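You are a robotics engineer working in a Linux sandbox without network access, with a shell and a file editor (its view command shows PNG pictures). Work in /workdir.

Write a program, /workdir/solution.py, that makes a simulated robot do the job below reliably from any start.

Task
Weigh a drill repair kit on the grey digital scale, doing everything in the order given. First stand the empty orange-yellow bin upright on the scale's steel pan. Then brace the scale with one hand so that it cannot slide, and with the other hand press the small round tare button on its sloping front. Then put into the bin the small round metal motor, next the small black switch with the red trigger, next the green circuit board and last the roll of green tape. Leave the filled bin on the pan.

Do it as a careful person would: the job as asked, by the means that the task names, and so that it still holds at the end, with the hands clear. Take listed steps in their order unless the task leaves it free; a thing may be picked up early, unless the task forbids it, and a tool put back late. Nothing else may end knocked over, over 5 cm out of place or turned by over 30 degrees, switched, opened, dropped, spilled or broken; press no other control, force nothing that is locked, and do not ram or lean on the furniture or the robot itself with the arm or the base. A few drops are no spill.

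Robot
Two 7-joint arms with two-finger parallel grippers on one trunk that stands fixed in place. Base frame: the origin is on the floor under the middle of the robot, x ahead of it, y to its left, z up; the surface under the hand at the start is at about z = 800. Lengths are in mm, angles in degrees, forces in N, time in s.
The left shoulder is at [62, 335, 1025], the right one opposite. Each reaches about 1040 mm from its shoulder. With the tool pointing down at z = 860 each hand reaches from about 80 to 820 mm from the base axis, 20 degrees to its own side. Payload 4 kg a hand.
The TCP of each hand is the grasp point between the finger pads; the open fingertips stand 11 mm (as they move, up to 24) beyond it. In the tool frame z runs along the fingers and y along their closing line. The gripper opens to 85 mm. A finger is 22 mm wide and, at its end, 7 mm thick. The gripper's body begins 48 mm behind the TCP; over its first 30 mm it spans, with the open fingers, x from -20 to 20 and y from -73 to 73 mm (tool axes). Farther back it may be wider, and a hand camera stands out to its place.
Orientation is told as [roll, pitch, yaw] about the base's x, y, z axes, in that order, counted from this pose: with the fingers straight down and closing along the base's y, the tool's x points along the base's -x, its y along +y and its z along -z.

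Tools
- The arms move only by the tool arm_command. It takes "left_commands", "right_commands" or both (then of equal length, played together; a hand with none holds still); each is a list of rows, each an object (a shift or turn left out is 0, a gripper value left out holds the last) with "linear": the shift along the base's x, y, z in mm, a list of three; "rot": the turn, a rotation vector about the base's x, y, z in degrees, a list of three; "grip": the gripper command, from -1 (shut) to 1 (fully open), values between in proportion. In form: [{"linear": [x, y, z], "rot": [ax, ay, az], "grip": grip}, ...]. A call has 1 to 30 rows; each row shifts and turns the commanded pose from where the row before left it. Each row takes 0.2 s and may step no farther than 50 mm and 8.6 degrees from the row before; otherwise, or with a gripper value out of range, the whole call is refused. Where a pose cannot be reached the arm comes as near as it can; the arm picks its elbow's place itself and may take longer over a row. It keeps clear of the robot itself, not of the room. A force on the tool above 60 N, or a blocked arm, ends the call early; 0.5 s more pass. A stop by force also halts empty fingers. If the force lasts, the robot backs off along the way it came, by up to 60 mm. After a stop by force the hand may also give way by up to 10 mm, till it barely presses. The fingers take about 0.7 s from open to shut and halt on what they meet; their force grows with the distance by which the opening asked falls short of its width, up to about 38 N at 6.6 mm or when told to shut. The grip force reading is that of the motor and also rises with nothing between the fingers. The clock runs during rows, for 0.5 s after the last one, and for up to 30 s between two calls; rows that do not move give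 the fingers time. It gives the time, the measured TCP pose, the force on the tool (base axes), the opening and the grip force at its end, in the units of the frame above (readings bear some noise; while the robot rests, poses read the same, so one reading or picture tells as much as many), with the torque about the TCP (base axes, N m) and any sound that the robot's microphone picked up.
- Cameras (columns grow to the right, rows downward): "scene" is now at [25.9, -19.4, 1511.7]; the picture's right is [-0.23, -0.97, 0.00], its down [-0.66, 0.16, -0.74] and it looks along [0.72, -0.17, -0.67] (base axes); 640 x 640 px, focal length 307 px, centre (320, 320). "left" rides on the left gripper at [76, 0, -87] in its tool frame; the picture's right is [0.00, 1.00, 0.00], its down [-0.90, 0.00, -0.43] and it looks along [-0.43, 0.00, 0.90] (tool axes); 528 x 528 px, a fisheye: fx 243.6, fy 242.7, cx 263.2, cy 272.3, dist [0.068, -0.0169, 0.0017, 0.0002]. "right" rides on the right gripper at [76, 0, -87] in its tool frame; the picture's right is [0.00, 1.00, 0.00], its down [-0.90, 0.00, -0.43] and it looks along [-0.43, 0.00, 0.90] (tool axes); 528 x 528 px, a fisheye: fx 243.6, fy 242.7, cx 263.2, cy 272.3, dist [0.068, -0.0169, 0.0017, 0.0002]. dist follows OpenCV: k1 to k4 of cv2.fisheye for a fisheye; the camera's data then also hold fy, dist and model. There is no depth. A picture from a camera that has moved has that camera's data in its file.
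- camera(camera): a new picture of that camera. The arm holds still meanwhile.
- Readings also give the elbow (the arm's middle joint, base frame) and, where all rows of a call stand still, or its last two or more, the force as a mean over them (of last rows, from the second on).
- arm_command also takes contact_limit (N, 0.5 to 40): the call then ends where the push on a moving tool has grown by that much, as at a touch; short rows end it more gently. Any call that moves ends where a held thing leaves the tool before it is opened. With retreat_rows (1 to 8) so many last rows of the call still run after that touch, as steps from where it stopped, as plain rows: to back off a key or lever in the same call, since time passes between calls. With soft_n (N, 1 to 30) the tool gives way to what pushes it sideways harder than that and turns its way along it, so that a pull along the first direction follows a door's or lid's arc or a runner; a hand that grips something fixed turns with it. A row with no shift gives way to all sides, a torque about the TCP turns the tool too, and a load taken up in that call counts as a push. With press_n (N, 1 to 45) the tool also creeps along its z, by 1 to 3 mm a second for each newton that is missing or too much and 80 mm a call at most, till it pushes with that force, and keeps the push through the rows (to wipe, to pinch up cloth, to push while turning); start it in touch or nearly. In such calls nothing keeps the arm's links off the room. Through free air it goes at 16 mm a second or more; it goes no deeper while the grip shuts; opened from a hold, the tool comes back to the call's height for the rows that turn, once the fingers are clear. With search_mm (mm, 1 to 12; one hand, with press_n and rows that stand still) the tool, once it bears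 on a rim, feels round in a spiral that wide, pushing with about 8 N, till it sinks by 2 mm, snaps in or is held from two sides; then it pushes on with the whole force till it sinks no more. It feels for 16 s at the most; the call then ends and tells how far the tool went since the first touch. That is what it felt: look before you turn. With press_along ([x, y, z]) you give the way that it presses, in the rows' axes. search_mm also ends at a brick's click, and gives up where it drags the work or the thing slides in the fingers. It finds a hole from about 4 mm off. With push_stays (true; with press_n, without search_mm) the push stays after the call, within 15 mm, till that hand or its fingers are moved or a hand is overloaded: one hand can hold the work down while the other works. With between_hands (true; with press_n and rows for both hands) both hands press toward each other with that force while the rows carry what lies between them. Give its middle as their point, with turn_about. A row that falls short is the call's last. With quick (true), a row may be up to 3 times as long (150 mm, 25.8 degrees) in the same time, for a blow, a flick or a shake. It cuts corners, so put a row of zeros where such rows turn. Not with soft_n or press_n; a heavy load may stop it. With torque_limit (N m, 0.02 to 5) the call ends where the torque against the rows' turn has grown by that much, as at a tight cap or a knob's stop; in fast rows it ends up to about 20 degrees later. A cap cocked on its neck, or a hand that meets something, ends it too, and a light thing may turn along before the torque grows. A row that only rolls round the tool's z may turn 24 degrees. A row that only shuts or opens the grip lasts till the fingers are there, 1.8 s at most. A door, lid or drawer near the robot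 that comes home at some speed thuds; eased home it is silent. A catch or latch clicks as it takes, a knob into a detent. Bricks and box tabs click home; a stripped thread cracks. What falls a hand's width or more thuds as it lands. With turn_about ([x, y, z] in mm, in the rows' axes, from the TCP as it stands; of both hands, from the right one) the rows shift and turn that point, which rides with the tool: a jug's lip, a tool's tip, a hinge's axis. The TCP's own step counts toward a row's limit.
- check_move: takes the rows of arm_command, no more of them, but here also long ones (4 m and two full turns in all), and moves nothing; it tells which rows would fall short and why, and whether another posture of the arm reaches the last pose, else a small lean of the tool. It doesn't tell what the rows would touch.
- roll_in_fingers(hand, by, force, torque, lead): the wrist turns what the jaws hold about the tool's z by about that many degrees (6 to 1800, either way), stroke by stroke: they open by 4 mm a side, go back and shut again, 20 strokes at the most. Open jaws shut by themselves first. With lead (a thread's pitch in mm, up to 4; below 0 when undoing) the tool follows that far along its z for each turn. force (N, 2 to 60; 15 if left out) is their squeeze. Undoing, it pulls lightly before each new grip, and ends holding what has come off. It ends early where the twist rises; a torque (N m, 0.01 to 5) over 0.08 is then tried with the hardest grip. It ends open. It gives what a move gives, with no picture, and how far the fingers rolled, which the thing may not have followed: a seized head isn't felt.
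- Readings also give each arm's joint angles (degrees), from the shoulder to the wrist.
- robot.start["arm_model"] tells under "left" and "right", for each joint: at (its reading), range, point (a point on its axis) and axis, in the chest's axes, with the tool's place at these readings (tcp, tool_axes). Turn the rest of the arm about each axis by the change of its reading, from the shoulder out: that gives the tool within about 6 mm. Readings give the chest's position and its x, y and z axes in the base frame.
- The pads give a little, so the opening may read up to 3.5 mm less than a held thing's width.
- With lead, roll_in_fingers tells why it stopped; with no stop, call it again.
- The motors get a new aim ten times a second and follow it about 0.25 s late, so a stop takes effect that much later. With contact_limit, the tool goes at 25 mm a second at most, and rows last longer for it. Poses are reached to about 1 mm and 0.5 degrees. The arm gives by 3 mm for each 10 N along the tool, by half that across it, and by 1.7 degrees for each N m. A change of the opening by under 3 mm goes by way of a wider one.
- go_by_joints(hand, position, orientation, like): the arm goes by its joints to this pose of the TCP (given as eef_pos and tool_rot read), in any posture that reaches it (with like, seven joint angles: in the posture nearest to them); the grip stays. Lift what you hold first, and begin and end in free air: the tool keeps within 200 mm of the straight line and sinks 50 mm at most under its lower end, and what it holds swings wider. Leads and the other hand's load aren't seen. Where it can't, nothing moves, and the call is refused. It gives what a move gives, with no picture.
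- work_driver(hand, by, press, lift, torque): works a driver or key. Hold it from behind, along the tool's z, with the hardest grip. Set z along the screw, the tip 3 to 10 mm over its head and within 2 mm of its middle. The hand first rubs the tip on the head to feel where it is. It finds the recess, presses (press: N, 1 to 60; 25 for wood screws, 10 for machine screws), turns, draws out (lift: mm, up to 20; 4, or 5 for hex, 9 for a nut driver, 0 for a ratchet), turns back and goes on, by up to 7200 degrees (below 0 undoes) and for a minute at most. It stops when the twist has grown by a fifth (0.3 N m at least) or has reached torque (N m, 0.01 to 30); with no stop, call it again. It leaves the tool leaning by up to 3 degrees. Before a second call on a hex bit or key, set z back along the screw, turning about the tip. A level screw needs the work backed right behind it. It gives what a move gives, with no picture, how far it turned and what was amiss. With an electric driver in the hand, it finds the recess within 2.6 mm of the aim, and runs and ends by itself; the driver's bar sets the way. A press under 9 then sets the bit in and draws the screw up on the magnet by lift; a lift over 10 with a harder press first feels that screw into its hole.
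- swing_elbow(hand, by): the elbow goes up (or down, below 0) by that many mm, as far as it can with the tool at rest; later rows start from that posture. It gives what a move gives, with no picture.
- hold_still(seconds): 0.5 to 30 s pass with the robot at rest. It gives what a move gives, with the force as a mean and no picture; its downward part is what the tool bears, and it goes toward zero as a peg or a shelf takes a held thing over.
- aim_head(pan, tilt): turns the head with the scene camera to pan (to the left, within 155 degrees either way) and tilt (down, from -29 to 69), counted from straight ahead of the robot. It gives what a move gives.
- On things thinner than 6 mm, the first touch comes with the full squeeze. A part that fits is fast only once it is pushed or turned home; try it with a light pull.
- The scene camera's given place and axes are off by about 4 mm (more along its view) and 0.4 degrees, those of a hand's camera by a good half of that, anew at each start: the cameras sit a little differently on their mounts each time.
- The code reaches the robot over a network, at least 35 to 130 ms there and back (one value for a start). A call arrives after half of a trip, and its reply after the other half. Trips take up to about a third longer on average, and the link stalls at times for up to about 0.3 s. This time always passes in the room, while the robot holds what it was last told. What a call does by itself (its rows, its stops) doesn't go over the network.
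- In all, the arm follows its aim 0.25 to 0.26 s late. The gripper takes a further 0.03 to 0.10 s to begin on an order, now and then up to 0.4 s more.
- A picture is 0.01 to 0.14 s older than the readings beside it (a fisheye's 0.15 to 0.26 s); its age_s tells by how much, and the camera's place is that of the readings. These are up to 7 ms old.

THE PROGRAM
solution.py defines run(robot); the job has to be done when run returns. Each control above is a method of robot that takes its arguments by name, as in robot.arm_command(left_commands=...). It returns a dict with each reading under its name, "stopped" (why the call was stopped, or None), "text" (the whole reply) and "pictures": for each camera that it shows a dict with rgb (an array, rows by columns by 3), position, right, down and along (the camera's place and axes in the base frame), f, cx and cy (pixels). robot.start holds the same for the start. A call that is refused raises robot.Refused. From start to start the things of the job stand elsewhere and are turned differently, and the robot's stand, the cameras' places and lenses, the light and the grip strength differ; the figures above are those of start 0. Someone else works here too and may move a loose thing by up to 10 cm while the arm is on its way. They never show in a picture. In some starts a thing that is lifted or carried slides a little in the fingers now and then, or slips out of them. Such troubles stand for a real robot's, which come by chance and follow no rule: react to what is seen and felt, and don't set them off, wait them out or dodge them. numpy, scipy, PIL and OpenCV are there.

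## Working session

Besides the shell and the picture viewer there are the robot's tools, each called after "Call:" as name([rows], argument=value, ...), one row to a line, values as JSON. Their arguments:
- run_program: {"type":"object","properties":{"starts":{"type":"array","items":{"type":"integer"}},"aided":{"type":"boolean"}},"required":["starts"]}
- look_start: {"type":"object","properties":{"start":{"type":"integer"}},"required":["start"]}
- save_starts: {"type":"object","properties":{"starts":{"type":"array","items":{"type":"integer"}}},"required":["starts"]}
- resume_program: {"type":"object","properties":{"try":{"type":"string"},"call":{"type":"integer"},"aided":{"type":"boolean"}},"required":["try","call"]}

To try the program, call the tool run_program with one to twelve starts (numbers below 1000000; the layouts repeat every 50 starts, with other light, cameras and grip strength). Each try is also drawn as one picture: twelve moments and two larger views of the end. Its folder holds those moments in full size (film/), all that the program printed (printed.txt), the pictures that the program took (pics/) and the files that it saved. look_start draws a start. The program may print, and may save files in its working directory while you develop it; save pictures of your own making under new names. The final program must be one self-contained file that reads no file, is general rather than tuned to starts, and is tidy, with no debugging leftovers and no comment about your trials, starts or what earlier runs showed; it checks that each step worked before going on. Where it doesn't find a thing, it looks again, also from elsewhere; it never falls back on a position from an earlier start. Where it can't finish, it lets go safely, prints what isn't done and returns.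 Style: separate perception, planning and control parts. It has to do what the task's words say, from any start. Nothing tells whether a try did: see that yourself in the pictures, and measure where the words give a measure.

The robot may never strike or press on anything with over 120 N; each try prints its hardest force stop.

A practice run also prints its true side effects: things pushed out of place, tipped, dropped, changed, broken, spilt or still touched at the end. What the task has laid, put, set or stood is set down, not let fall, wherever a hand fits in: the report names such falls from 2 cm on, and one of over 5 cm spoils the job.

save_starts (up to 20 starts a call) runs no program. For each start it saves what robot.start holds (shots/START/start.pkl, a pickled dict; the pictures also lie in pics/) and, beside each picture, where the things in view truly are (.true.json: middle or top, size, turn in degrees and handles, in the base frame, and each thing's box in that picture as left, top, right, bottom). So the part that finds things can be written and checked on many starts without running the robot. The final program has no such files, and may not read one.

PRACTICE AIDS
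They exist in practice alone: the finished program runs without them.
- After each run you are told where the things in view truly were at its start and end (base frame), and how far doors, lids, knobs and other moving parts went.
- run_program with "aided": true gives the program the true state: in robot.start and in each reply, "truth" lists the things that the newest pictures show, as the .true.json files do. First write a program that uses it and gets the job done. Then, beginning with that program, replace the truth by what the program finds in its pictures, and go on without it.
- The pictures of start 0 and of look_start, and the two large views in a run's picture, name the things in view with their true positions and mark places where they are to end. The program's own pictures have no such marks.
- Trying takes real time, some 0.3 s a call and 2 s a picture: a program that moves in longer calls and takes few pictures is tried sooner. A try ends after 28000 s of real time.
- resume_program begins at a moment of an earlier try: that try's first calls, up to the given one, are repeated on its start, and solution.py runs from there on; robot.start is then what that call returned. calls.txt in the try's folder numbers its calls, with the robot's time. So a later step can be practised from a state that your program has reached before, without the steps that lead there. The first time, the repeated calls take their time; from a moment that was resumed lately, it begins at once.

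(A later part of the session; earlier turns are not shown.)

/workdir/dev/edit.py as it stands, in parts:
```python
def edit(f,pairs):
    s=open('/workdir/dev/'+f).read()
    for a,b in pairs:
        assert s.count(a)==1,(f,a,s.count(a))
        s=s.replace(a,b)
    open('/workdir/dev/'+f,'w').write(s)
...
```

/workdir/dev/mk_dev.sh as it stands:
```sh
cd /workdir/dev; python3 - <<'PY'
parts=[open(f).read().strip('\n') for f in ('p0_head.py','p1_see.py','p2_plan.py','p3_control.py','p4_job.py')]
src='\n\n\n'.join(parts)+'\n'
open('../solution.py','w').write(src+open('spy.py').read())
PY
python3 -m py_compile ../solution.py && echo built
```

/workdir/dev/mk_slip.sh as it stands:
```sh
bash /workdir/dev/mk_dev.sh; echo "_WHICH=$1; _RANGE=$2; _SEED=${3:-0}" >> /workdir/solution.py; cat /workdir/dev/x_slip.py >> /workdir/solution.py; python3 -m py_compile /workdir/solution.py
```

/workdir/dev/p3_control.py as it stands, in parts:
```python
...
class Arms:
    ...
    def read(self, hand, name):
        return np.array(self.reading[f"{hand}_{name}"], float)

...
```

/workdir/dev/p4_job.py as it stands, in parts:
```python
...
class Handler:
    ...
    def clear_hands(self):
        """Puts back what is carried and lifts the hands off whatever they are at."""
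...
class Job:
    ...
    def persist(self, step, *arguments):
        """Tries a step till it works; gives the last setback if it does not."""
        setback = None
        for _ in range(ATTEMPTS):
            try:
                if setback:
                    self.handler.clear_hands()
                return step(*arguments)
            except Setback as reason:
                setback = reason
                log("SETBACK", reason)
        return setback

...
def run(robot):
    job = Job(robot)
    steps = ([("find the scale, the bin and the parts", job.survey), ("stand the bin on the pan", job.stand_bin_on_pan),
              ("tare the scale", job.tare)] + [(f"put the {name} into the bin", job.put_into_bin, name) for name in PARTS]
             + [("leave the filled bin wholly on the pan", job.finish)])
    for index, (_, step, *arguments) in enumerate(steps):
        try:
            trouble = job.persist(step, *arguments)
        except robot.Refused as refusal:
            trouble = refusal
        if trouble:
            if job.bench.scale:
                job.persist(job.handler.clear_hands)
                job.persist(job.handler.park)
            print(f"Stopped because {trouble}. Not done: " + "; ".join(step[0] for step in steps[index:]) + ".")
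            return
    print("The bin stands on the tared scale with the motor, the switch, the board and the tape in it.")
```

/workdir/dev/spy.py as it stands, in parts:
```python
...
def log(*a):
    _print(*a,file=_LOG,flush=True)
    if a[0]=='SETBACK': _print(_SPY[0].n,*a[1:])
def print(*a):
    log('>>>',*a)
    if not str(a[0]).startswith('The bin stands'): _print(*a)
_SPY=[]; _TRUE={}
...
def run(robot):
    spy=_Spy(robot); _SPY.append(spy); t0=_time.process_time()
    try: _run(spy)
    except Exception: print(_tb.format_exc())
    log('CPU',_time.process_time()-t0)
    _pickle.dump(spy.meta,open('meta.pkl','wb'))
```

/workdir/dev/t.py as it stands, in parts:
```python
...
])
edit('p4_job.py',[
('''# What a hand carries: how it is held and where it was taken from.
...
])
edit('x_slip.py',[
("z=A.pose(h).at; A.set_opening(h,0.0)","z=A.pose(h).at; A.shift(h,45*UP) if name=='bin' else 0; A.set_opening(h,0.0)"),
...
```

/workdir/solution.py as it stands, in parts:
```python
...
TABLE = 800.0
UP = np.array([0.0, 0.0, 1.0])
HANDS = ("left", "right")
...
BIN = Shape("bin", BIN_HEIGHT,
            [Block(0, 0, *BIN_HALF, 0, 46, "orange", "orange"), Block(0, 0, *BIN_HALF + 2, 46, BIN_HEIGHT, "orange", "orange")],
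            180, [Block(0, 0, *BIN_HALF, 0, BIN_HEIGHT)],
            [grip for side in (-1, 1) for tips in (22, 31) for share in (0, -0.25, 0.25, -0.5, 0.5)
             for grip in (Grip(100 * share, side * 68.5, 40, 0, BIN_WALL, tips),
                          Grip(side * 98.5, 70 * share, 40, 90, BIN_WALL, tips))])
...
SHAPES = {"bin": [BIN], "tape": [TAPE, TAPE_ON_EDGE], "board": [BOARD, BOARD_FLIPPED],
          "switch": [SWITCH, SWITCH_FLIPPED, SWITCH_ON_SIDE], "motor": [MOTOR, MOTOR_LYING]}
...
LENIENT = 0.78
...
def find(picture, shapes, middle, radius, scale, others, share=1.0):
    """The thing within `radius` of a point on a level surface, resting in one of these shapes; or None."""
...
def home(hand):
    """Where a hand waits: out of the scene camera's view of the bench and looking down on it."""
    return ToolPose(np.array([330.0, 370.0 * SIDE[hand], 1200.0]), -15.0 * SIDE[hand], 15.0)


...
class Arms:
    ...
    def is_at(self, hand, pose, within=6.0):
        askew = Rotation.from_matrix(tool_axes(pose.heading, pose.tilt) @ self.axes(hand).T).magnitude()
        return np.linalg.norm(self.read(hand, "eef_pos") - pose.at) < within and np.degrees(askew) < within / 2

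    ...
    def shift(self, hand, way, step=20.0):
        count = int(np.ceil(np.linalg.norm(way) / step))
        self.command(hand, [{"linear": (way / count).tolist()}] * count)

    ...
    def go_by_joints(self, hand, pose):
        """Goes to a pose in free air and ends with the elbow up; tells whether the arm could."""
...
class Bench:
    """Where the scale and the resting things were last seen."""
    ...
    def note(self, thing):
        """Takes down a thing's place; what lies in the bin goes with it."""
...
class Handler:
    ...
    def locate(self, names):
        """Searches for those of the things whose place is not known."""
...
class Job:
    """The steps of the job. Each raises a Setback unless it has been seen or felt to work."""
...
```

Call:
run_program(starts=[107,108,124,133])

```text
start 107: the program ran to its end; ended at 278 s after 126 calls; force stops 0; side effects: none; picture: runs/016_start107/film.png
truly, at the start (base frame, mm): parts bin middle [574.0, -264.0, 825.0], turned 44.0 degrees; counting scale pan top [700.0, 74.0, 905.0], turned -90.0 degrees; counting scale middle [680.0, 74.0, 1010.0], turned -90.0 degrees; counting scale tare button middle [536.0, 14.0, 864.0], slid to -0.0 (shut 0.0, open 2.0); drill motor middle [404.0, 320.0, 828.0], turned -163.0 degrees; trigger switch middle [250.0, 174.0, 809.0], turned 143.0 degrees; controller board middle [359.0, -311.0, 809.0], turned -2.0 degrees; insulating tape middle [400.0, -135.0, 809.0], turned -98.0 degrees; motor pinion middle [404.0, 320.0, 872.0], slid to 0.0 (shut 0.0, open 6.0); switch trigger middle [222.0, 192.0, 810.0], slid to -0.0 (shut 0.0, open 7.0)
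truly, at the end (base frame, mm): parts bin middle [689.0, 74.0, 930.0], turned 85.0 degrees; counting scale pan top [700.0, 74.0, 905.0], turned -90.0 degrees; counting scale middle [680.0, 74.0, 1010.0], turned -90.0 degrees; counting scale tare button middle [536.0, 14.0, 864.0], slid to -0.0 (shut 0.0, open 2.0); drill motor middle [730.0, 92.0, 936.0], turned 140.0 degrees; trigger switch middle [648.0, 77.0, 917.0], turned -5.0 degrees; controller board middle [699.0, 22.0, 917.0], turned -163.0 degrees; insulating tape middle [690.0, 130.0, 917.0], turned -35.0 degrees
truly, parts that move: counting scale tare button slides from 0 (shut) to 2 (open) mm: -0 at the start, -0 to 2 on the way, -0 at the end; motor pinion slides from 0 (shut) to 6 (open) mm: 0 at the start, 0 to 0 on the way, 0 at the end; switch trigger slides from 0 (shut) to 7 (open) mm: -0 at the start, -0 to -0 on the way, -0 at the end; crib counter first drawer slides from 0 (shut) to 320 (open) mm: 0 at the start, 0 to 0 on the way, 0 at the end; second left small parts cabinet drawer slides from 0 (shut) to 125 (open) mm: 0 at the start, 0 to 0 on the way, 0 at the end; third left small parts cabinet drawer slides from 0 (shut) to 125 (open) mm: 0 at the start, 0 to 0 on the way, 0 at the end; second second small parts cabinet drawer slides from 0 (shut) to 125 (open) mm: 0 at the start, 0 to 0 on the way, 0 at the end; third second small parts cabinet drawer slides from 0 (shut) to 125 (open) mm: 0 at the start, 0 to 0 on the way, 0 at the end
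The bin stands on the tared scale with the motor, the switch, the board and the tape in it.

start 108: the program ran to its end; ended at 337 s after 130 calls; force stops 0; side effects: none; picture: runs/016_start108/film.png
truly, at the start (base frame, mm): parts bin middle [621.0, -286.0, 825.0], turned 94.0 degrees; counting scale pan top [950.0, 187.0, 905.0], turned -90.0 degrees; counting scale middle [930.0, 187.0, 1010.0], turned -90.0 degrees; counting scale tare button middle [786.0, 127.0, 864.0], slid to -0.0 (shut 0.0, open 2.0); drill motor middle [500.0, 196.0, 828.0], turned 6.0 degrees; trigger switch middle [709.0, 331.0, 809.0], turned -86.0 degrees; controller board middle [690.0, -101.0, 809.0], turned 88.0 degrees; insulating tape middle [693.0, 85.0, 809.0], turned -113.0 degrees; motor pinion middle [500.0, 196.0, 872.0], slid to 0.0 (shut 0.0, open 6.0); switch trigger middle [714.0, 298.0, 809.0], slid to -0.0 (shut 0.0, open 7.0)
truly, at the end (base frame, mm): parts bin middle [924.0, 199.0, 930.0], turned 90.0 degrees; counting scale pan top [950.0, 187.0, 905.0], turned -90.0 degrees; counting scale middle [930.0, 187.0, 1010.0], turned -90.0 degrees; counting scale tare button middle [786.0, 127.0, 864.0], slid to -0.0 (shut 0.0, open 2.0); drill motor middle [968.0, 144.0, 936.0], turned -101.0 degrees; trigger switch middle [947.0, 234.0, 917.0], turned 0.0 degrees; controller board middle [901.0, 146.0, 917.0], turned 159.0 degrees; insulating tape middle [898.0, 225.0, 917.0], turned -159.0 degrees
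truly, parts that move: counting scale tare button slides from 0 (shut) to 2 (open) mm: -0 at the start, -0 to 2 on the way, -0 at the end; motor pinion slides from 0 (shut) to 6 (open) mm: 0 at the start, 0 to 0 on the way, 0 at the end; switch trigger slides from 0 (shut) to 7 (open) mm: -0 at the start, -0 to -0 on the way, -0 at the end; crib counter first drawer slides from 0 (shut) to 320 (open) mm: 0 at the start, 0 to 0 on the way, 0 at the end; top left small parts cabinet drawer slides from 0 (shut) to 125 (open) mm: 0 at the start, 0 to 0 on the way, 0 at the end; second left small parts cabinet drawer slides from 0 (shut) to 125 (open) mm: 0 at the start, 0 to 0 on the way, 0 at the end; third left small parts cabinet drawer slides from 0 (shut) to 125 (open) mm: 0 at the start, 0 to 0 on the way, 0 at the end; bottom left small parts cabinet drawer slides from 0 (shut) to 125 (open) mm: 0 at the start, 0 to 0 on the way, 0 at the end
The bin stands on the tared scale with the motor, the switch, the board and the tape in it.

start 124: the program ran to its end; ended at 250 s after 105 calls; force stops 0; side effects: none; picture: runs/016_start124/film.png
truly, at the start (base frame, mm): parts bin middle [975.0, -138.0, 825.0], turned 45.0 degrees; counting scale pan top [839.0, 151.0, 905.0], turned -45.0 degrees; counting scale middle [824.0, 137.0, 1010.0], turned -45.0 degrees; counting scale tare button middle [765.0, -7.0, 864.0], slid to -0.0 (shut 0.0, open 2.0); drill motor middle [577.0, 181.0, 828.0], turned -171.0 degrees; trigger switch middle [418.0, -26.0, 809.0], turned 111.0 degrees; controller board middle [716.0, -179.0, 809.0], turned 3.0 degrees; insulating tape middle [587.0, -195.0, 809.0], turned -100.0 degrees; motor pinion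 middle [577.0, 181.0, 872.0], slid to 0.0 (shut 0.0, open 6.0); switch trigger middle [403.0, 3.0, 809.0], slid to -0.0 (shut 0.0, open 7.0)
truly, at the end (base frame, mm): parts bin middle [822.0, 166.0, 930.0], turned 45.0 degrees; counting scale pan top [839.0, 151.0, 905.0], turned -45.0 degrees; counting scale middle [825.0, 137.0, 1010.0], turned -45.0 degrees; counting scale tare button middle [765.0, -7.0, 864.0], slid to -0.0 (shut 0.0, open 2.0); drill motor middle [839.0, 231.0, 936.0], turned 145.0 degrees; trigger switch middle [801.0, 113.0, 917.0], turned -45.0 degrees; controller board middle [859.0, 173.0, 917.0], turned 24.0 degrees; insulating tape middle [775.0, 160.0, 917.0], turned -40.0 degrees
truly, parts that move: counting scale tare button slides from 0 (shut) to 2 (open) mm: -0 at the start, -0 to 2 on the way, -0 at the end; motor pinion slides from 0 (shut) to 6 (open) mm: 0 at the start, 0 to 0 on the way, 0 at the end; switch trigger slides from 0 (shut) to 7 (open) mm: -0 at the start, -0 to -0 on the way, -0 at the end; crib counter first drawer slides from 0 (shut) to 320 (open) mm: 0 at the start, 0 to 0 on the way, 0 at the end; third left small parts cabinet drawer slides from 0 (shut) to 125 (open) mm: 0 at the start, 0 to 0 on the way, 0 at the end; second left small parts cabinet drawer slides from 0 (shut) to 125 (open) mm: 0 at the start, 0 to 0 on the way, 0 at the end; bottom left small parts cabinet drawer slides from 0 (shut) to 125 (open) mm: 0 at the start, 0 to 0 on the way, 0 at the end; top left small parts cabinet drawer slides from 0 (shut) to 125 (open) mm: 0 at the start, 0 to 0 on the way, 0 at the end
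The bin stands on the tared scale with the motor, the switch, the board and the tape in it.

start 133: the program ran to its end; ended at 258 s after 108 calls; force stops 0; side effects: none; picture: runs/016_start133/film.png
truly, at the start (base frame, mm): parts bin middle [528.0, -314.0, 825.0], turned -107.0 degrees; counting scale pan top [934.0, 30.0, 905.0], turned -85.0 degrees; counting scale middle [914.0, 28.0, 1010.0], turned -85.0 degrees; counting scale tare button middle [776.0, -43.0, 864.0], slid to -0.0 (shut 0.0, open 2.0); drill motor middle [687.0, 299.0, 828.0], turned -141.0 degrees; trigger switch middle [459.0, 13.0, 809.0], turned -102.0 degrees; controller board middle [648.0, -148.0, 809.0], turned -169.0 degrees; insulating tape middle [631.0, 77.0, 809.0], turned 91.0 degrees; switch trigger middle [455.0, -20.0, 809.0], slid to -0.0 (shut 0.0, open 7.0); motor pinion middle [687.0, 299.0, 872.0], slid to 0.0 (shut 0.0, open 6.0)
truly, at the end (base frame, mm): parts bin middle [923.0, 61.0, 930.0], turned -95.0 degrees; counting scale pan top [934.0, 30.0, 905.0], turned -85.0 degrees; counting scale middle [914.0, 28.0, 1010.0], turned -85.0 degrees; counting scale tare button middle [776.0, -43.0, 864.0], slid to -0.0 (shut 0.0, open 2.0); drill motor middle [974.0, 114.0, 936.0], turned 109.0 degrees; trigger switch middle [944.0, 29.0, 917.0], turned -6.0 degrees; controller board middle [909.0, 99.0, 917.0], turned 175.0 degrees; insulating tape middle [893.0, 27.0, 917.0], turned 176.0 degrees
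truly, parts that move: counting scale tare button slides from 0 (shut) to 2 (open) mm: -0 at the start, -0 to 2 on the way, -0 at the end; switch trigger slides from 0 (shut) to 7 (open) mm: -0 at the start, -0 to -0 on the way, -0 at the end; motor pinion slides from 0 (shut) to 6 (open) mm: 0 at the start, 0 to 0 on the way, 0 at the end; crib counter first drawer slides from 0 (shut) to 320 (open) mm: 0 at the start, 0 to 0 on the way, 0 at the end; top left small parts cabinet drawer slides from 0 (shut) to 125 (open) mm: 0 at the start, 0 to 0 on the way, 0 at the end; second left small parts cabinet drawer slides from 0 (shut) to 125 (open) mm: 0 at the start, 0 to 0 on the way, 0 at the end; third left small parts cabinet drawer slides from 0 (shut) to 125 (open) mm: 0 at the start, 0 to 0 on the way, 0 at the end
The bin stands on the tared scale with the motor, the switch, the board and the tape in it.
```

```bash
cd /workdir; cp solution.py dev/final_v1.py; ls runs | tail -5; ls runs/016_start108; cat runs/016_start108/printed.txt
```

```text
015_start99
016_start107
016_start108
016_start124
016_start133
calls.txt
film
film.png
pics
printed.txt
solution.py
The bin stands on the tared scale with the motor, the switch, the board and the tape in it.
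```

View /workdir/runs/016_start108/film.png

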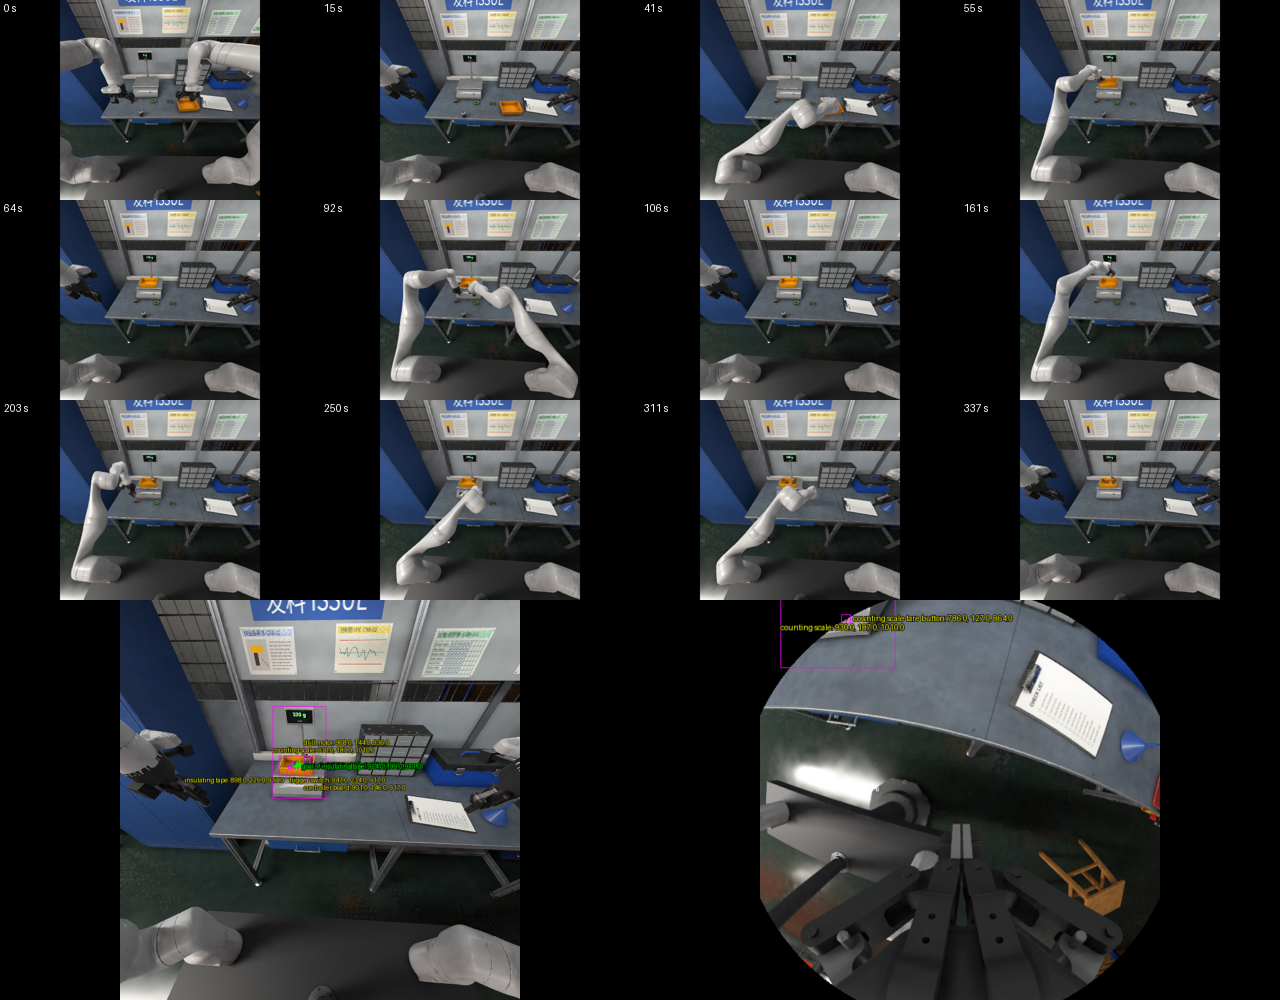

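```bash
cd /workdir/dev; tail -3 ../runs/015_start53/solution.py | head -1; grep -n "^_WHICH" ../runs/015_start53/solution.py; bash mk_slip.sh "['bin','bin','stop']" "(0.4,0.7)" $(grep "^_WHICH" ../runs/015_start53/solution.py | sed 's/.*_SEED=//'); grep -n "^_WHICH" ../solution.py
```

```text
if "stop" in _WHICH:
1711:_WHICH=['bin','bin','stop']; _RANGE=(0.4,0.7); _SEED=2
built
1713:_WHICH=['bin','bin','stop']; _RANGE=(0.4,0.7); _SEED=2
```

Call:
run_program(starts=[53,78,99], aided=true)

```text
start 53: the program ran to its end; ended at 148 s after 70 calls; force stops 0; side effects: none; picture: runs/017_start53/film.png
truly, at the start (base frame, mm): parts bin middle [368.0, -318.0, 825.0], turned 51.0 degrees; counting scale pan top [616.0, 262.0, 905.0], turned -86.0 degrees; counting scale middle [596.0, 261.0, 1010.0], turned -86.0 degrees; counting scale tare button middle [457.0, 191.0, 864.0], slid to -0.0 (shut 0.0, open 2.0); drill motor middle [310.0, 302.0, 828.0], turned 45.0 degrees; trigger switch middle [308.0, 235.0, 809.0], turned -35.0 degrees; controller board middle [342.0, 33.0, 809.0], turned -158.0 degrees; insulating tape middle [298.0, 143.0, 809.0], turned -163.0 degrees; motor pinion middle [310.0, 302.0, 872.0], slid to 0.0 (shut 0.0, open 6.0); switch trigger middle [337.0, 218.0, 809.0], slid to -0.0 (shut 0.0, open 7.0); crib counter first drawer middle [388.0, -100.0, 696.0], slid to 0.0 (shut 0.0, open 320.0)
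truly, at the end (base frame, mm): parts bin middle [618.0, 267.0, 930.0], turned 84.0 degrees; counting scale pan top [616.0, 262.0, 905.0], turned -86.0 degrees; counting scale middle [596.0, 261.0, 1010.0], turned -86.0 degrees; counting scale tare button middle [457.0, 191.0, 864.0], slid to -0.0 (shut 0.0, open 2.0); drill motor middle [310.0, 302.0, 828.0], turned 45.0 degrees; trigger switch middle [308.0, 235.0, 809.0], turned -35.0 degrees; controller board middle [269.0, 2.0, 809.0], turned -111.0 degrees; insulating tape middle [298.0, 143.0, 809.0], turned -163.0 degrees; motor pinion middle [310.0, 302.0, 872.0], slid to 0.0 (shut 0.0, open 6.0); switch trigger middle [337.0, 218.0, 809.0], slid to -0.0 (shut 0.0, open 7.0)
truly, parts that move: counting scale tare button slides from 0 (shut) to 2 (open) mm: -0 at the start, -0 to -0 on the way, -0 at the end; motor pinion slides from 0 (shut) to 6 (open) mm: 0 at the start, 0 to 0 on the way, 0 at the end; switch trigger slides from 0 (shut) to 7 (open) mm: -0 at the start, -0 to -0 on the way, -0 at the end; crib counter first drawer slides from 0 (shut) to 320 (open) mm: 0 at the start, 0 to 0 on the way, 0 at the end
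14 the bin is no longer where it was
  drop bin 0.53 hand [ -84 -117  179] -> [-179 -281   25] t 0 y 82
34 the bin has slipped out of the fingers
  drop bin 0.49 hand [-119 -122  223] -> [-156 -243   25] t 0 y 173
51 the bin has slipped out of the fingers
Stopped because test ends. Not done: tare the scale; put the motor into the bin; put the switch into the bin; put the board into the bin; put the tape into the bin; leave the filled bin wholly on the pan.

start 78: the program ran to its end; ended at 127 s after 64 calls; force stops 0; side effects: none; picture: runs/017_start78/film.png
truly, at the start (base frame, mm): parts bin middle [680.0, -389.0, 825.0], turned -13.0 degrees; counting scale pan top [816.0, -57.0, 905.0], turned -92.0 degrees; counting scale middle [796.0, -56.0, 1010.0], turned -92.0 degrees; counting scale tare button middle [651.0, -112.0, 864.0], slid to -0.0 (shut 0.0, open 2.0); drill motor middle [400.0, 333.0, 828.0], turned -70.0 degrees; trigger switch middle [398.0, -178.0, 809.0], turned -6.0 degrees; controller board middle [499.0, -447.0, 809.0], turned 24.0 degrees; insulating tape middle [447.0, -96.0, 809.0], turned 69.0 degrees; switch trigger middle [431.0, -178.0, 809.0], slid to -0.0 (shut 0.0, open 7.0); motor pinion middle [400.0, 333.0, 872.0], slid to 0.0 (shut 0.0, open 6.0)
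truly, at the end (base frame, mm): parts bin middle [794.0, -66.0, 930.0], turned 88.0 degrees; counting scale pan top [816.0, -57.0, 905.0], turned -92.0 degrees; counting scale middle [796.0, -56.0, 1010.0], turned -92.0 degrees; counting scale tare button middle [651.0, -112.0, 864.0], slid to -0.0 (shut 0.0, open 2.0); drill motor middle [400.0, 333.0, 828.0], turned -70.0 degrees; trigger switch middle [398.0, -178.0, 809.0], turned -6.0 degrees; controller board middle [499.0, -447.0, 809.0], turned 24.0 degrees; insulating tape middle [447.0, -96.0, 809.0], turned 69.0 degrees; motor pinion middle [400.0, 333.0, 872.0], slid to 0.0 (shut 0.0, open 6.0); switch trigger middle [431.0, -178.0, 809.0], slid to -0.0 (shut 0.0, open 7.0)
truly, parts that move: counting scale tare button slides from 0 (shut) to 2 (open) mm: -0 at the start, -0 to -0 on the way, -0 at the end; switch trigger slides from 0 (shut) to 7 (open) mm: -0 at the start, -0 to -0 on the way, -0 at the end; motor pinion slides from 0 (shut) to 6 (open) mm: 0 at the start, 0 to 0 on the way, 0 at the end; crib counter first drawer slides from 0 (shut) to 320 (open) mm: 0 at the start, 0 to 0 on the way, 0 at the end; third left small parts cabinet drawer slides from 0 (shut) to 125 (open) mm: 0 at the start, 0 to 0 on the way, 0 at the end; second left small parts cabinet drawer slides from 0 (shut) to 125 (open) mm: 0 at the start, 0 to 0 on the way, 0 at the end; bottom left small parts cabinet drawer slides from 0 (shut) to 125 (open) mm: 0 at the start, 0 to 0 on the way, 0 at the end; top left small parts cabinet drawer slides from 0 (shut) to 125 (open) mm: 0 at the start, 0 to 0 on the way, 0 at the end
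14 the bin is not where it was seen
  drop bin 0.6 hand [-131 -216  183] -> [ -73 -269   25] t 0 y 21
30 the bin has slipped out of the fingers
  drop bin 0.6 hand [-120 -212  227] -> [-158 -275   25] t 0 y 90
47 the bin has slipped out of the fingers
Stopped because test ends. Not done: tare the scale; put the motor into the bin; put the switch into the bin; put the board into the bin; put the tape into the bin; leave the filled bin wholly on the pan.

start 99: the program ran to its end; ended at 132 s after 62 calls; force stops 0; side effects: none; picture: runs/017_start99/film.png
truly, at the start (base frame, mm): parts bin middle [431.0, -257.0, 825.0], turned -88.0 degrees; counting scale pan top [656.0, 150.0, 905.0], turned -90.0 degrees; counting scale middle [636.0, 150.0, 1010.0], turned -90.0 degrees; counting scale tare button middle [492.0, 90.0, 864.0], slid to -0.0 (shut 0.0, open 2.0); drill motor middle [278.0, 395.0, 828.0], turned 27.0 degrees; trigger switch middle [371.0, 290.0, 809.0], turned -153.0 degrees; controller board middle [411.0, -75.0, 809.0], turned -47.0 degrees; insulating tape middle [311.0, 84.0, 809.0], turned 160.0 degrees; motor pinion middle [278.0, 395.0, 872.0], slid to 0.0 (shut 0.0, open 6.0); switch trigger middle [343.0, 272.0, 809.0], slid to -0.0 (shut 0.0, open 7.0); crib counter first drawer middle [388.0, 0.0, 696.0], slid to 0.0 (shut 0.0, open 320.0)
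truly, at the end (base frame, mm): parts bin middle [673.0, 160.0, 930.0], turned -74.0 degrees; counting scale pan top [656.0, 150.0, 905.0], turned -90.0 degrees; counting scale middle [636.0, 150.0, 1010.0], turned -90.0 degrees; counting scale tare button middle [492.0, 90.0, 864.0], slid to -0.0 (shut 0.0, open 2.0); drill motor middle [278.0, 395.0, 828.0], turned 27.0 degrees; trigger switch middle [371.0, 290.0, 809.0], turned -153.0 degrees; controller board middle [411.0, -75.0, 809.0], turned -47.0 degrees; insulating tape middle [271.0, 162.0, 809.0], turned -176.0 degrees; motor pinion middle [278.0, 395.0, 872.0], slid to 0.0 (shut 0.0, open 6.0); switch trigger middle [343.0, 272.0, 809.0], slid to -0.0 (shut 0.0, open 7.0)
truly, parts that move: counting scale tare button slides from 0 (shut) to 2 (open) mm: -0 at the start, -0 to -0 on the way, -0 at the end; motor pinion slides from 0 (shut) to 6 (open) mm: 0 at the start, 0 to 0 on the way, 0 at the end; switch trigger slides from 0 (shut) to 7 (open) mm: -0 at the start, -0 to -0 on the way, -0 at the end; crib counter first drawer slides from 0 (shut) to 320 (open) mm: 0 at the start, 0 to 0 on the way, 0 at the end; second left small parts cabinet drawer slides from 0 (shut) to 125 (open) mm: 0 at the start, 0 to 0 on the way, 0 at the end; third left small parts cabinet drawer slides from 0 (shut) to 125 (open) mm: 0 at the start, 0 to 0 on the way, 0 at the end; top left small parts cabinet drawer slides from 0 (shut) to 125 (open) mm: 0 at the start, 0 to 0 on the way, 0 at the end; bottom left small parts cabinet drawer slides from 0 (shut) to 125 (open) mm: 0 at the start, 0 to 0 on the way, 0 at the end
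  drop bin 0.49 hand [-185  -87  180] -> [-390 -171   25] t 0 y -119
23 the bin has slipped out of the fingers
  drop bin 0.54 hand [-129  -12  222] -> [-317 -101   25] t 0 y -112
44 the bin has slipped out of the fingers
Stopped because test ends. Not done: tare the scale; put the motor into the bin; put the switch into the bin; put the board into the bin; put the tape into the bin; leave the filled bin wholly on the pan.
```

```bash
cd /workdir; for s in 53 78 99; do echo == $s; cat runs/015_start$s/printed.txt | cut -c1-150; grep -n "bin:\[" runs/015_start$s/log.txt | sed 's/^[0-9]*://' | awk '{n=$1; for(i=1;i<=NF;i++) if($i ~ /^bin:/) print n, $i,$(i+1),$(i+2),$(i+3),$(i+4)}' | tr '\n' ';' | cut -c1-900; echo; done; sed -n 44,52p runs/015_start53/calls.txt | cut -c1-160
```

```text
== 53
  drop bin 0.48 hand [-220 -271  112] -> [-175 -379   25] t 0 y 121
25 the bin has slipped out of the fingers
  drop bin 0.59 hand [-150  -59  178] -> [-206 -107   76] t 34 y -180
46 the bin has slipped out of the fingers
56 the fingers have missed the bin
61 the bin is no longer where it was
74 the fingers have missed the bin
85 the fingers have missed the bin
99 the fingers have missed the bin
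104 the bin is no longer where it was
Stopped because the bin is no longer where it was. Not done: stand the bin on the pan; tare the scale; put the motor into the bin; put the switch into
4 bin:[368, -318, 825] y51.0 t0;24 bin:[470, -125, 825] y125.0 t0;45 bin:[421, 145, 876] y-176.0 t34;58 bin:[406, 141, 867] y-175.0 t27;87 bin:[403, 142, 866] y-174.0 t26;

== 78
  drop bin 0.6 hand [-237 -302  179] -> [-127 -330   25] t 0 y -7
22 the bin has slipped out of the fingers
  drop bin 0.6 hand [-144 -207  183] -> [-170 -230   76] t 34 y 56
39 the bin has slipped out of the fingers
49 the fingers have missed the bin
61 the fingers have missed the bin
73 the fingers have missed the bin
83 the fingers have missed the bin
Stopped because test ends. Not done: tare the scale; put the motor into the bin; put the switch into the bin; put the board into the bin; put the tape
4 bin:[680, -389, 825] y-13.0 t0;21 bin:[678, -380, 825] y-9.0 t0;38 bin:[638, -279, 876] y54.0 t34;51 bin:[629, -276, 876] y60.0 t34;63 bin:[633, -286, 874] y54.0 t32;75 bin:[637, -292, 865] y51.0 t25;85 bin:[587, -337, 825] y48.0 t0;96 bin:[791, -64, 1020] y88.0 t0;101 bin:[791, -64, 930] y88.0 t0;

== 99
  drop bin 0.53 hand [-168  -58  180] -> [-261 -153   59] t 21 y 1
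23 the bin has slipped out of the fingers
37 the fingers have missed the bin
48 the fingers have missed the bin
  drop bin 0.6 hand [-178  -38  223] -> [-317 -122   25] t 0 y 6
65 the bin has slipped out of the fingers
Stopped because test ends. Not done: tare the scale; put the motor into the bin; put the switch into the bin; put the board into the bin; put the tape
4 bin:[431, -257, 825] y-88.0 t0;22 bin:[406, 9, 859] y0.0 t21;39 bin:[403, 13, 859] y-1.0 t21;50 bin:[340, 20, 835] y-2.0 t8;64 bin:[339, 25, 825] y7.0 t0;76 bin:[656, 153, 1020] y76.0 t0;82 bin:[669, 161, 930] y74.0 t0;

44 100.1 s hold_still
45 100.2 s camera
46 101.4 s arm_command
47 101.5 s camera
48 103.3 s camera
49 105.4 s arm_command
50 105.4 s camera
51 108.8 s arm_command
52 113.0 s arm_command
```

```bash
cd /workdir/dev; cat > x_resume.py <<'EOF'

_init=Bench.__init__
def _i(self):
    _init(self); self.fallen={'bin'}; self.dropped={'bin'}; self.first=True
Bench.__init__=_i
_seek=Bench.seek
def _s(self,picture,name):
    if name=='bin' and self.first:
        c=np.array([*_TRUE['bin']['centre'][:2],TABLE])
        seen=find(picture,[BIN],c,160.0,self.scale,[],LENIENT)
        if seen: self.note(seen); self.first=False
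        return bool(seen)
    return _seek(self,picture,name)
Bench.seek=_s
def _survey(self):
    for h in HANDS:
        if not self.arms.is_at(h,home(h),15):
            self.arms.shift(h,60*UP); self.arms.go_by_joints(h,home(h))
    self.handler.locate(SHAPES)
Job.survey=_survey
def _stop(self): raise self.arms.robot.Refused("test ends")
Job.tare=_stop
EOF
cat > mk_resume.sh <<'EOF'
bash /workdir/dev/mk_dev.sh; cat /workdir/dev/x_resume.py >> /workdir/solution.py; python3 -m py_compile /workdir/solution.py
EOF
bash mk_resume.sh
```

```text
built
```

Call:
resume_program(try="015_start53", call=46, aided=true)

```text
start 53: the program ran to its end; ended at 156 s after 22 calls; force stops 0; side effects: none; picture: runs/018_start53/film.png
truly, at the start (base frame, mm): parts bin middle [368.0, -318.0, 825.0], turned 51.0 degrees; counting scale pan top [616.0, 262.0, 905.0], turned -86.0 degrees; counting scale middle [596.0, 261.0, 1010.0], turned -86.0 degrees; counting scale tare button middle [457.0, 191.0, 864.0], slid to -0.0 (shut 0.0, open 2.0); drill motor middle [310.0, 302.0, 828.0], turned 45.0 degrees; trigger switch middle [308.0, 235.0, 809.0], turned -35.0 degrees; controller board middle [342.0, 33.0, 809.0], turned -158.0 degrees; insulating tape middle [298.0, 143.0, 809.0], turned -163.0 degrees; motor pinion middle [310.0, 302.0, 872.0], slid to 0.0 (shut 0.0, open 6.0); switch trigger middle [337.0, 218.0, 809.0], slid to -0.0 (shut 0.0, open 7.0); crib counter first drawer middle [388.0, -100.0, 696.0], slid to 0.0 (shut 0.0, open 320.0)
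truly, at the end (base frame, mm): parts bin middle [609.0, 256.0, 930.0], turned -101.0 degrees; counting scale pan top [616.0, 262.0, 905.0], turned -86.0 degrees; counting scale middle [596.0, 261.0, 1010.0], turned -86.0 degrees; counting scale tare button middle [457.0, 191.0, 864.0], slid to -0.0 (shut 0.0, open 2.0); drill motor middle [310.0, 302.0, 828.0], turned 45.0 degrees; trigger switch middle [308.0, 235.0, 809.0], turned -35.0 degrees; controller board middle [342.0, 33.0, 809.0], turned -158.0 degrees; insulating tape middle [298.0, 143.0, 809.0], turned -163.0 degrees; motor pinion middle [310.0, 302.0, 872.0], slid to 0.0 (shut 0.0, open 6.0); switch trigger middle [337.0, 218.0, 809.0], slid to -0.0 (shut 0.0, open 7.0)
truly, parts that move: counting scale tare button slides from 0 (shut) to 2 (open) mm: -0 at the start, -0 to -0 on the way, -0 at the end; motor pinion slides from 0 (shut) to 6 (open) mm: 0 at the start, 0 to 0 on the way, 0 at the end; switch trigger slides from 0 (shut) to 7 (open) mm: -0 at the start, -0 to -0 on the way, -0 at the end; crib counter first drawer slides from 0 (shut) to 320 (open) mm: 0 at the start, 0 to 0 on the way, 0 at the end
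Stopped because test ends. Not done: tare the scale; put the motor into the bin; put the switch into the bin; put the board into the bin; put the tape into the bin; leave the filled bin wholly on the pan.
```

Call:
resume_program(try="015_start78", call=39, aided=true)

```text
start 78: the program ran to its end; ended at 136 s after 22 calls; force stops 0; side effects: none; picture: runs/019_start78/film.png
truly, at the start (base frame, mm): parts bin middle [680.0, -389.0, 825.0], turned -13.0 degrees; counting scale pan top [816.0, -57.0, 905.0], turned -92.0 degrees; counting scale middle [796.0, -56.0, 1010.0], turned -92.0 degrees; counting scale tare button middle [651.0, -112.0, 864.0], slid to -0.0 (shut 0.0, open 2.0); drill motor middle [400.0, 333.0, 828.0], turned -70.0 degrees; trigger switch middle [398.0, -178.0, 809.0], turned -6.0 degrees; controller board middle [499.0, -447.0, 809.0], turned 24.0 degrees; insulating tape middle [447.0, -96.0, 809.0], turned 69.0 degrees; switch trigger middle [431.0, -178.0, 809.0], slid to -0.0 (shut 0.0, open 7.0); motor pinion middle [400.0, 333.0, 872.0], slid to 0.0 (shut 0.0, open 6.0)
truly, at the end (base frame, mm): parts bin middle [797.0, -69.0, 930.0], turned 89.0 degrees; counting scale pan top [816.0, -57.0, 905.0], turned -92.0 degrees; counting scale middle [796.0, -56.0, 1010.0], turned -92.0 degrees; counting scale tare button middle [651.0, -112.0, 864.0], slid to -0.0 (shut 0.0, open 2.0); drill motor middle [400.0, 333.0, 828.0], turned -70.0 degrees; trigger switch middle [398.0, -178.0, 809.0], turned -6.0 degrees; controller board middle [499.0, -447.0, 809.0], turned 24.0 degrees; insulating tape middle [383.0, -85.0, 810.0], turned 38.0 degrees; motor pinion middle [400.0, 333.0,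 872.0], slid to 0.0 (shut 0.0, open 6.0); switch trigger middle [431.0, -178.0, 809.0], slid to -0.0 (shut 0.0, open 7.0)
truly, parts that move: counting scale tare button slides from 0 (shut) to 2 (open) mm: -0 at the start, -0 to -0 on the way, -0 at the end; switch trigger slides from 0 (shut) to 7 (open) mm: -0 at the start, -0 to -0 on the way, -0 at the end; motor pinion slides from 0 (shut) to 6 (open) mm: 0 at the start, 0 to 0 on the way, 0 at the end; crib counter first drawer slides from 0 (shut) to 320 (open) mm: 0 at the start, 0 to 0 on the way, 0 at the end; third left small parts cabinet drawer slides from 0 (shut) to 125 (open) mm: 0 at the start, 0 to 0 on the way, 0 at the end; second left small parts cabinet drawer slides from 0 (shut) to 125 (open) mm: 0 at the start, 0 to 0 on the way, 0 at the end; bottom left small parts cabinet drawer slides from 0 (shut) to 125 (open) mm: 0 at the start, 0 to 0 on the way, 0 at the end; top left small parts cabinet drawer slides from 0 (shut) to 125 (open) mm: 0 at the start, 0 to 0 on the way, 0 at the end
Stopped because test ends. Not done: tare the scale; put the motor into the bin; put the switch into the bin; put the board into the bin; put the tape into the bin; leave the filled bin wholly on the pan.
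```

Call:
resume_program(try="015_start99", call=23, aided=true)

```text
start 99: the program ran to its end; ended at 108 s after 23 calls; force stops 0; side effects: none; picture: runs/020_start99/film.png
truly, at the start (base frame, mm): parts bin middle [431.0, -257.0, 825.0], turned -88.0 degrees; counting scale pan top [656.0, 150.0, 905.0], turned -90.0 degrees; counting scale middle [636.0, 150.0, 1010.0], turned -90.0 degrees; counting scale tare button middle [492.0, 90.0, 864.0], slid to -0.0 (shut 0.0, open 2.0); drill motor middle [278.0, 395.0, 828.0], turned 27.0 degrees; trigger switch middle [371.0, 290.0, 809.0], turned -153.0 degrees; controller board middle [411.0, -75.0, 809.0], turned -47.0 degrees; insulating tape middle [311.0, 84.0, 809.0], turned 160.0 degrees; motor pinion middle [278.0, 395.0, 872.0], slid to 0.0 (shut 0.0, open 6.0); switch trigger middle [343.0, 272.0, 809.0], slid to -0.0 (shut 0.0, open 7.0); crib counter first drawer middle [388.0, 0.0, 696.0], slid to 0.0 (shut 0.0, open 320.0)
truly, at the end (base frame, mm): parts bin middle [650.0, 140.0, 930.0], turned 75.0 degrees; counting scale pan top [656.0, 150.0, 905.0], turned -90.0 degrees; counting scale middle [636.0, 150.0, 1010.0], turned -90.0 degrees; counting scale tare button middle [492.0, 90.0, 864.0], slid to -0.0 (shut 0.0, open 2.0); drill motor middle [278.0, 395.0, 828.0], turned 27.0 degrees; trigger switch middle [371.0, 290.0, 809.0], turned -153.0 degrees; controller board middle [414.0, -78.0, 809.0], turned -49.0 degrees; insulating tape middle [311.0, 84.0, 809.0], turned 160.0 degrees; motor pinion middle [278.0, 395.0, 872.0], slid to 0.0 (shut 0.0, open 6.0); switch trigger middle [343.0, 272.0, 809.0], slid to -0.0 (shut 0.0, open 7.0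)
truly, parts that move: counting scale tare button slides from 0 (shut) to 2 (open) mm: -0 at the start, -0 to -0 on the way, -0 at the end; motor pinion slides from 0 (shut) to 6 (open) mm: 0 at the start, 0 to 0 on the way, 0 at the end; switch trigger slides from 0 (shut) to 7 (open) mm: -0 at the start, -0 to -0 on the way, -0 at the end; crib counter first drawer slides from 0 (shut) to 320 (open) mm: 0 at the start, 0 to 0 on the way, 0 at the end; second left small parts cabinet drawer slides from 0 (shut) to 125 (open) mm: 0 at the start, 0 to 0 on the way, 0 at the end; third left small parts cabinet drawer slides from 0 (shut) to 125 (open) mm: 0 at the start, 0 to 0 on the way, 0 at the end; top left small parts cabinet drawer slides from 0 (shut) to 125 (open) mm: 0 at the start, 0 to 0 on the way, 0 at the end; bottom left small parts cabinet drawer slides from 0 (shut) to 125 (open) mm: 0 at the start, 0 to 0 on the way, 0 at the end
Stopped because test ends. Not done: tare the scale; put the motor into the bin; put the switch into the bin; put the board into the bin; put the tape into the bin; leave the filled bin wholly on the pan.
```

```bash
cd /workdir/dev; python3 - <<'PY'
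from edit import *
edit('p4_job.py', [("""                if setback:
                    self.handler.clear_hands()
                return step(*arguments)
            except Setback as reason:
                setback = reason
                log("SETBACK", reason)
""", """                if setback:
                    print(f"Trying again because {setback}.")
                    self.handler.clear_hands()
                return step(*arguments)
            except (Setback, self.arms.robot.Refused) as reason:
                setback = reason
"""),
("""        try:
            trouble = job.persist(step, *arguments)
        except robot.Refused as refusal:
            trouble = refusal
""", """        trouble = job.persist(step, *arguments)
""")])
edit('spy.py', [("""    if not str(a[0]).startswith('The bin stands'): _print(*a)""", """    if not str(a[0]).startswith('The bin stands'): _print(_SPY[0].n,*a)"""),
("""    except Exception: print(_tb.format_exc())""", """    except StopIteration: print('test ends')
    except Exception: print(_tb.format_exc())""")])
for f in ('x_slip.py','x_resume.py'):
    edit(f, [('raise self.arms.robot.Refused("test ends")','raise StopIteration')])
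PY
cat > mk_final.sh <<'EOF'
cd /workdir/dev; python3 - <<'PY'
parts=[open(f).read().strip('\n') for f in ('p0_head.py','p1_see.py','p2_plan.py','p3_control.py','p4_job.py')]
open('../solution.py','w').write('\n\n\n'.join(parts)+'\n')
PY
python3 -m py_compile ../solution.py && echo built final
EOF
bash mk_final.sh; python3 - <<'PY'
import ast,re,collections
src=open('/workdir/solution.py').read(); t=ast.parse(src)
names=[]
for n in ast.walk(t):
    if isinstance(n,(ast.FunctionDef,ast.ClassDef)): names.append(n.name)
    if isinstance(n,(ast.Import,ast.ImportFrom)): names+= [a.asname or a.name for a in n.names]
for n in t.body:
    if isinstance(n,ast.Assign): names+=[x.id for x in ast.walk(n) if isinstance(x,ast.Name) and isinstance(x.ctx,ast.Store)]
print('unused:',[n for n in set(names) if len(re.findall(r'\b'+n+r'\b',src))<2])
for f in ast.walk(t):
    if isinstance(f,ast.FunctionDef):
        st={x.id for x in ast.walk(f) if isinstance(x,ast.Name) and isinstance(x.ctx,ast.Store)}|{a.arg for a in f.args.args}
        ld={x.id for x in ast.walk(f) if isinstance(x,ast.Name) and isinstance(x.ctx,ast.Load)}
        if st-ld-{'_','self'}: print(f.name,st-ld)
attrs=collections.Counter(x.attr for x in ast.walk(t) if isinstance(x,ast.Attribute) and isinstance(x.ctx,ast.Load))
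print('attrs:',{x.attr for x in ast.walk(t) if isinstance(x,ast.Attribute) and isinstance(x.ctx,ast.Store)}-set(attrs))
L=src.split('\n'); print(len(L),'lines; >120:',sum(len(l)>120 for l in L),'max',max(map(len,L)))
print([l for l in L if re.search(r'\bopen\(|truth|pickle|TODO',l)])
PY
```

```text
built final
unused: ['minimize', 'run']
attrs: set()
1644 lines; >120: 35 max 139
[]
```

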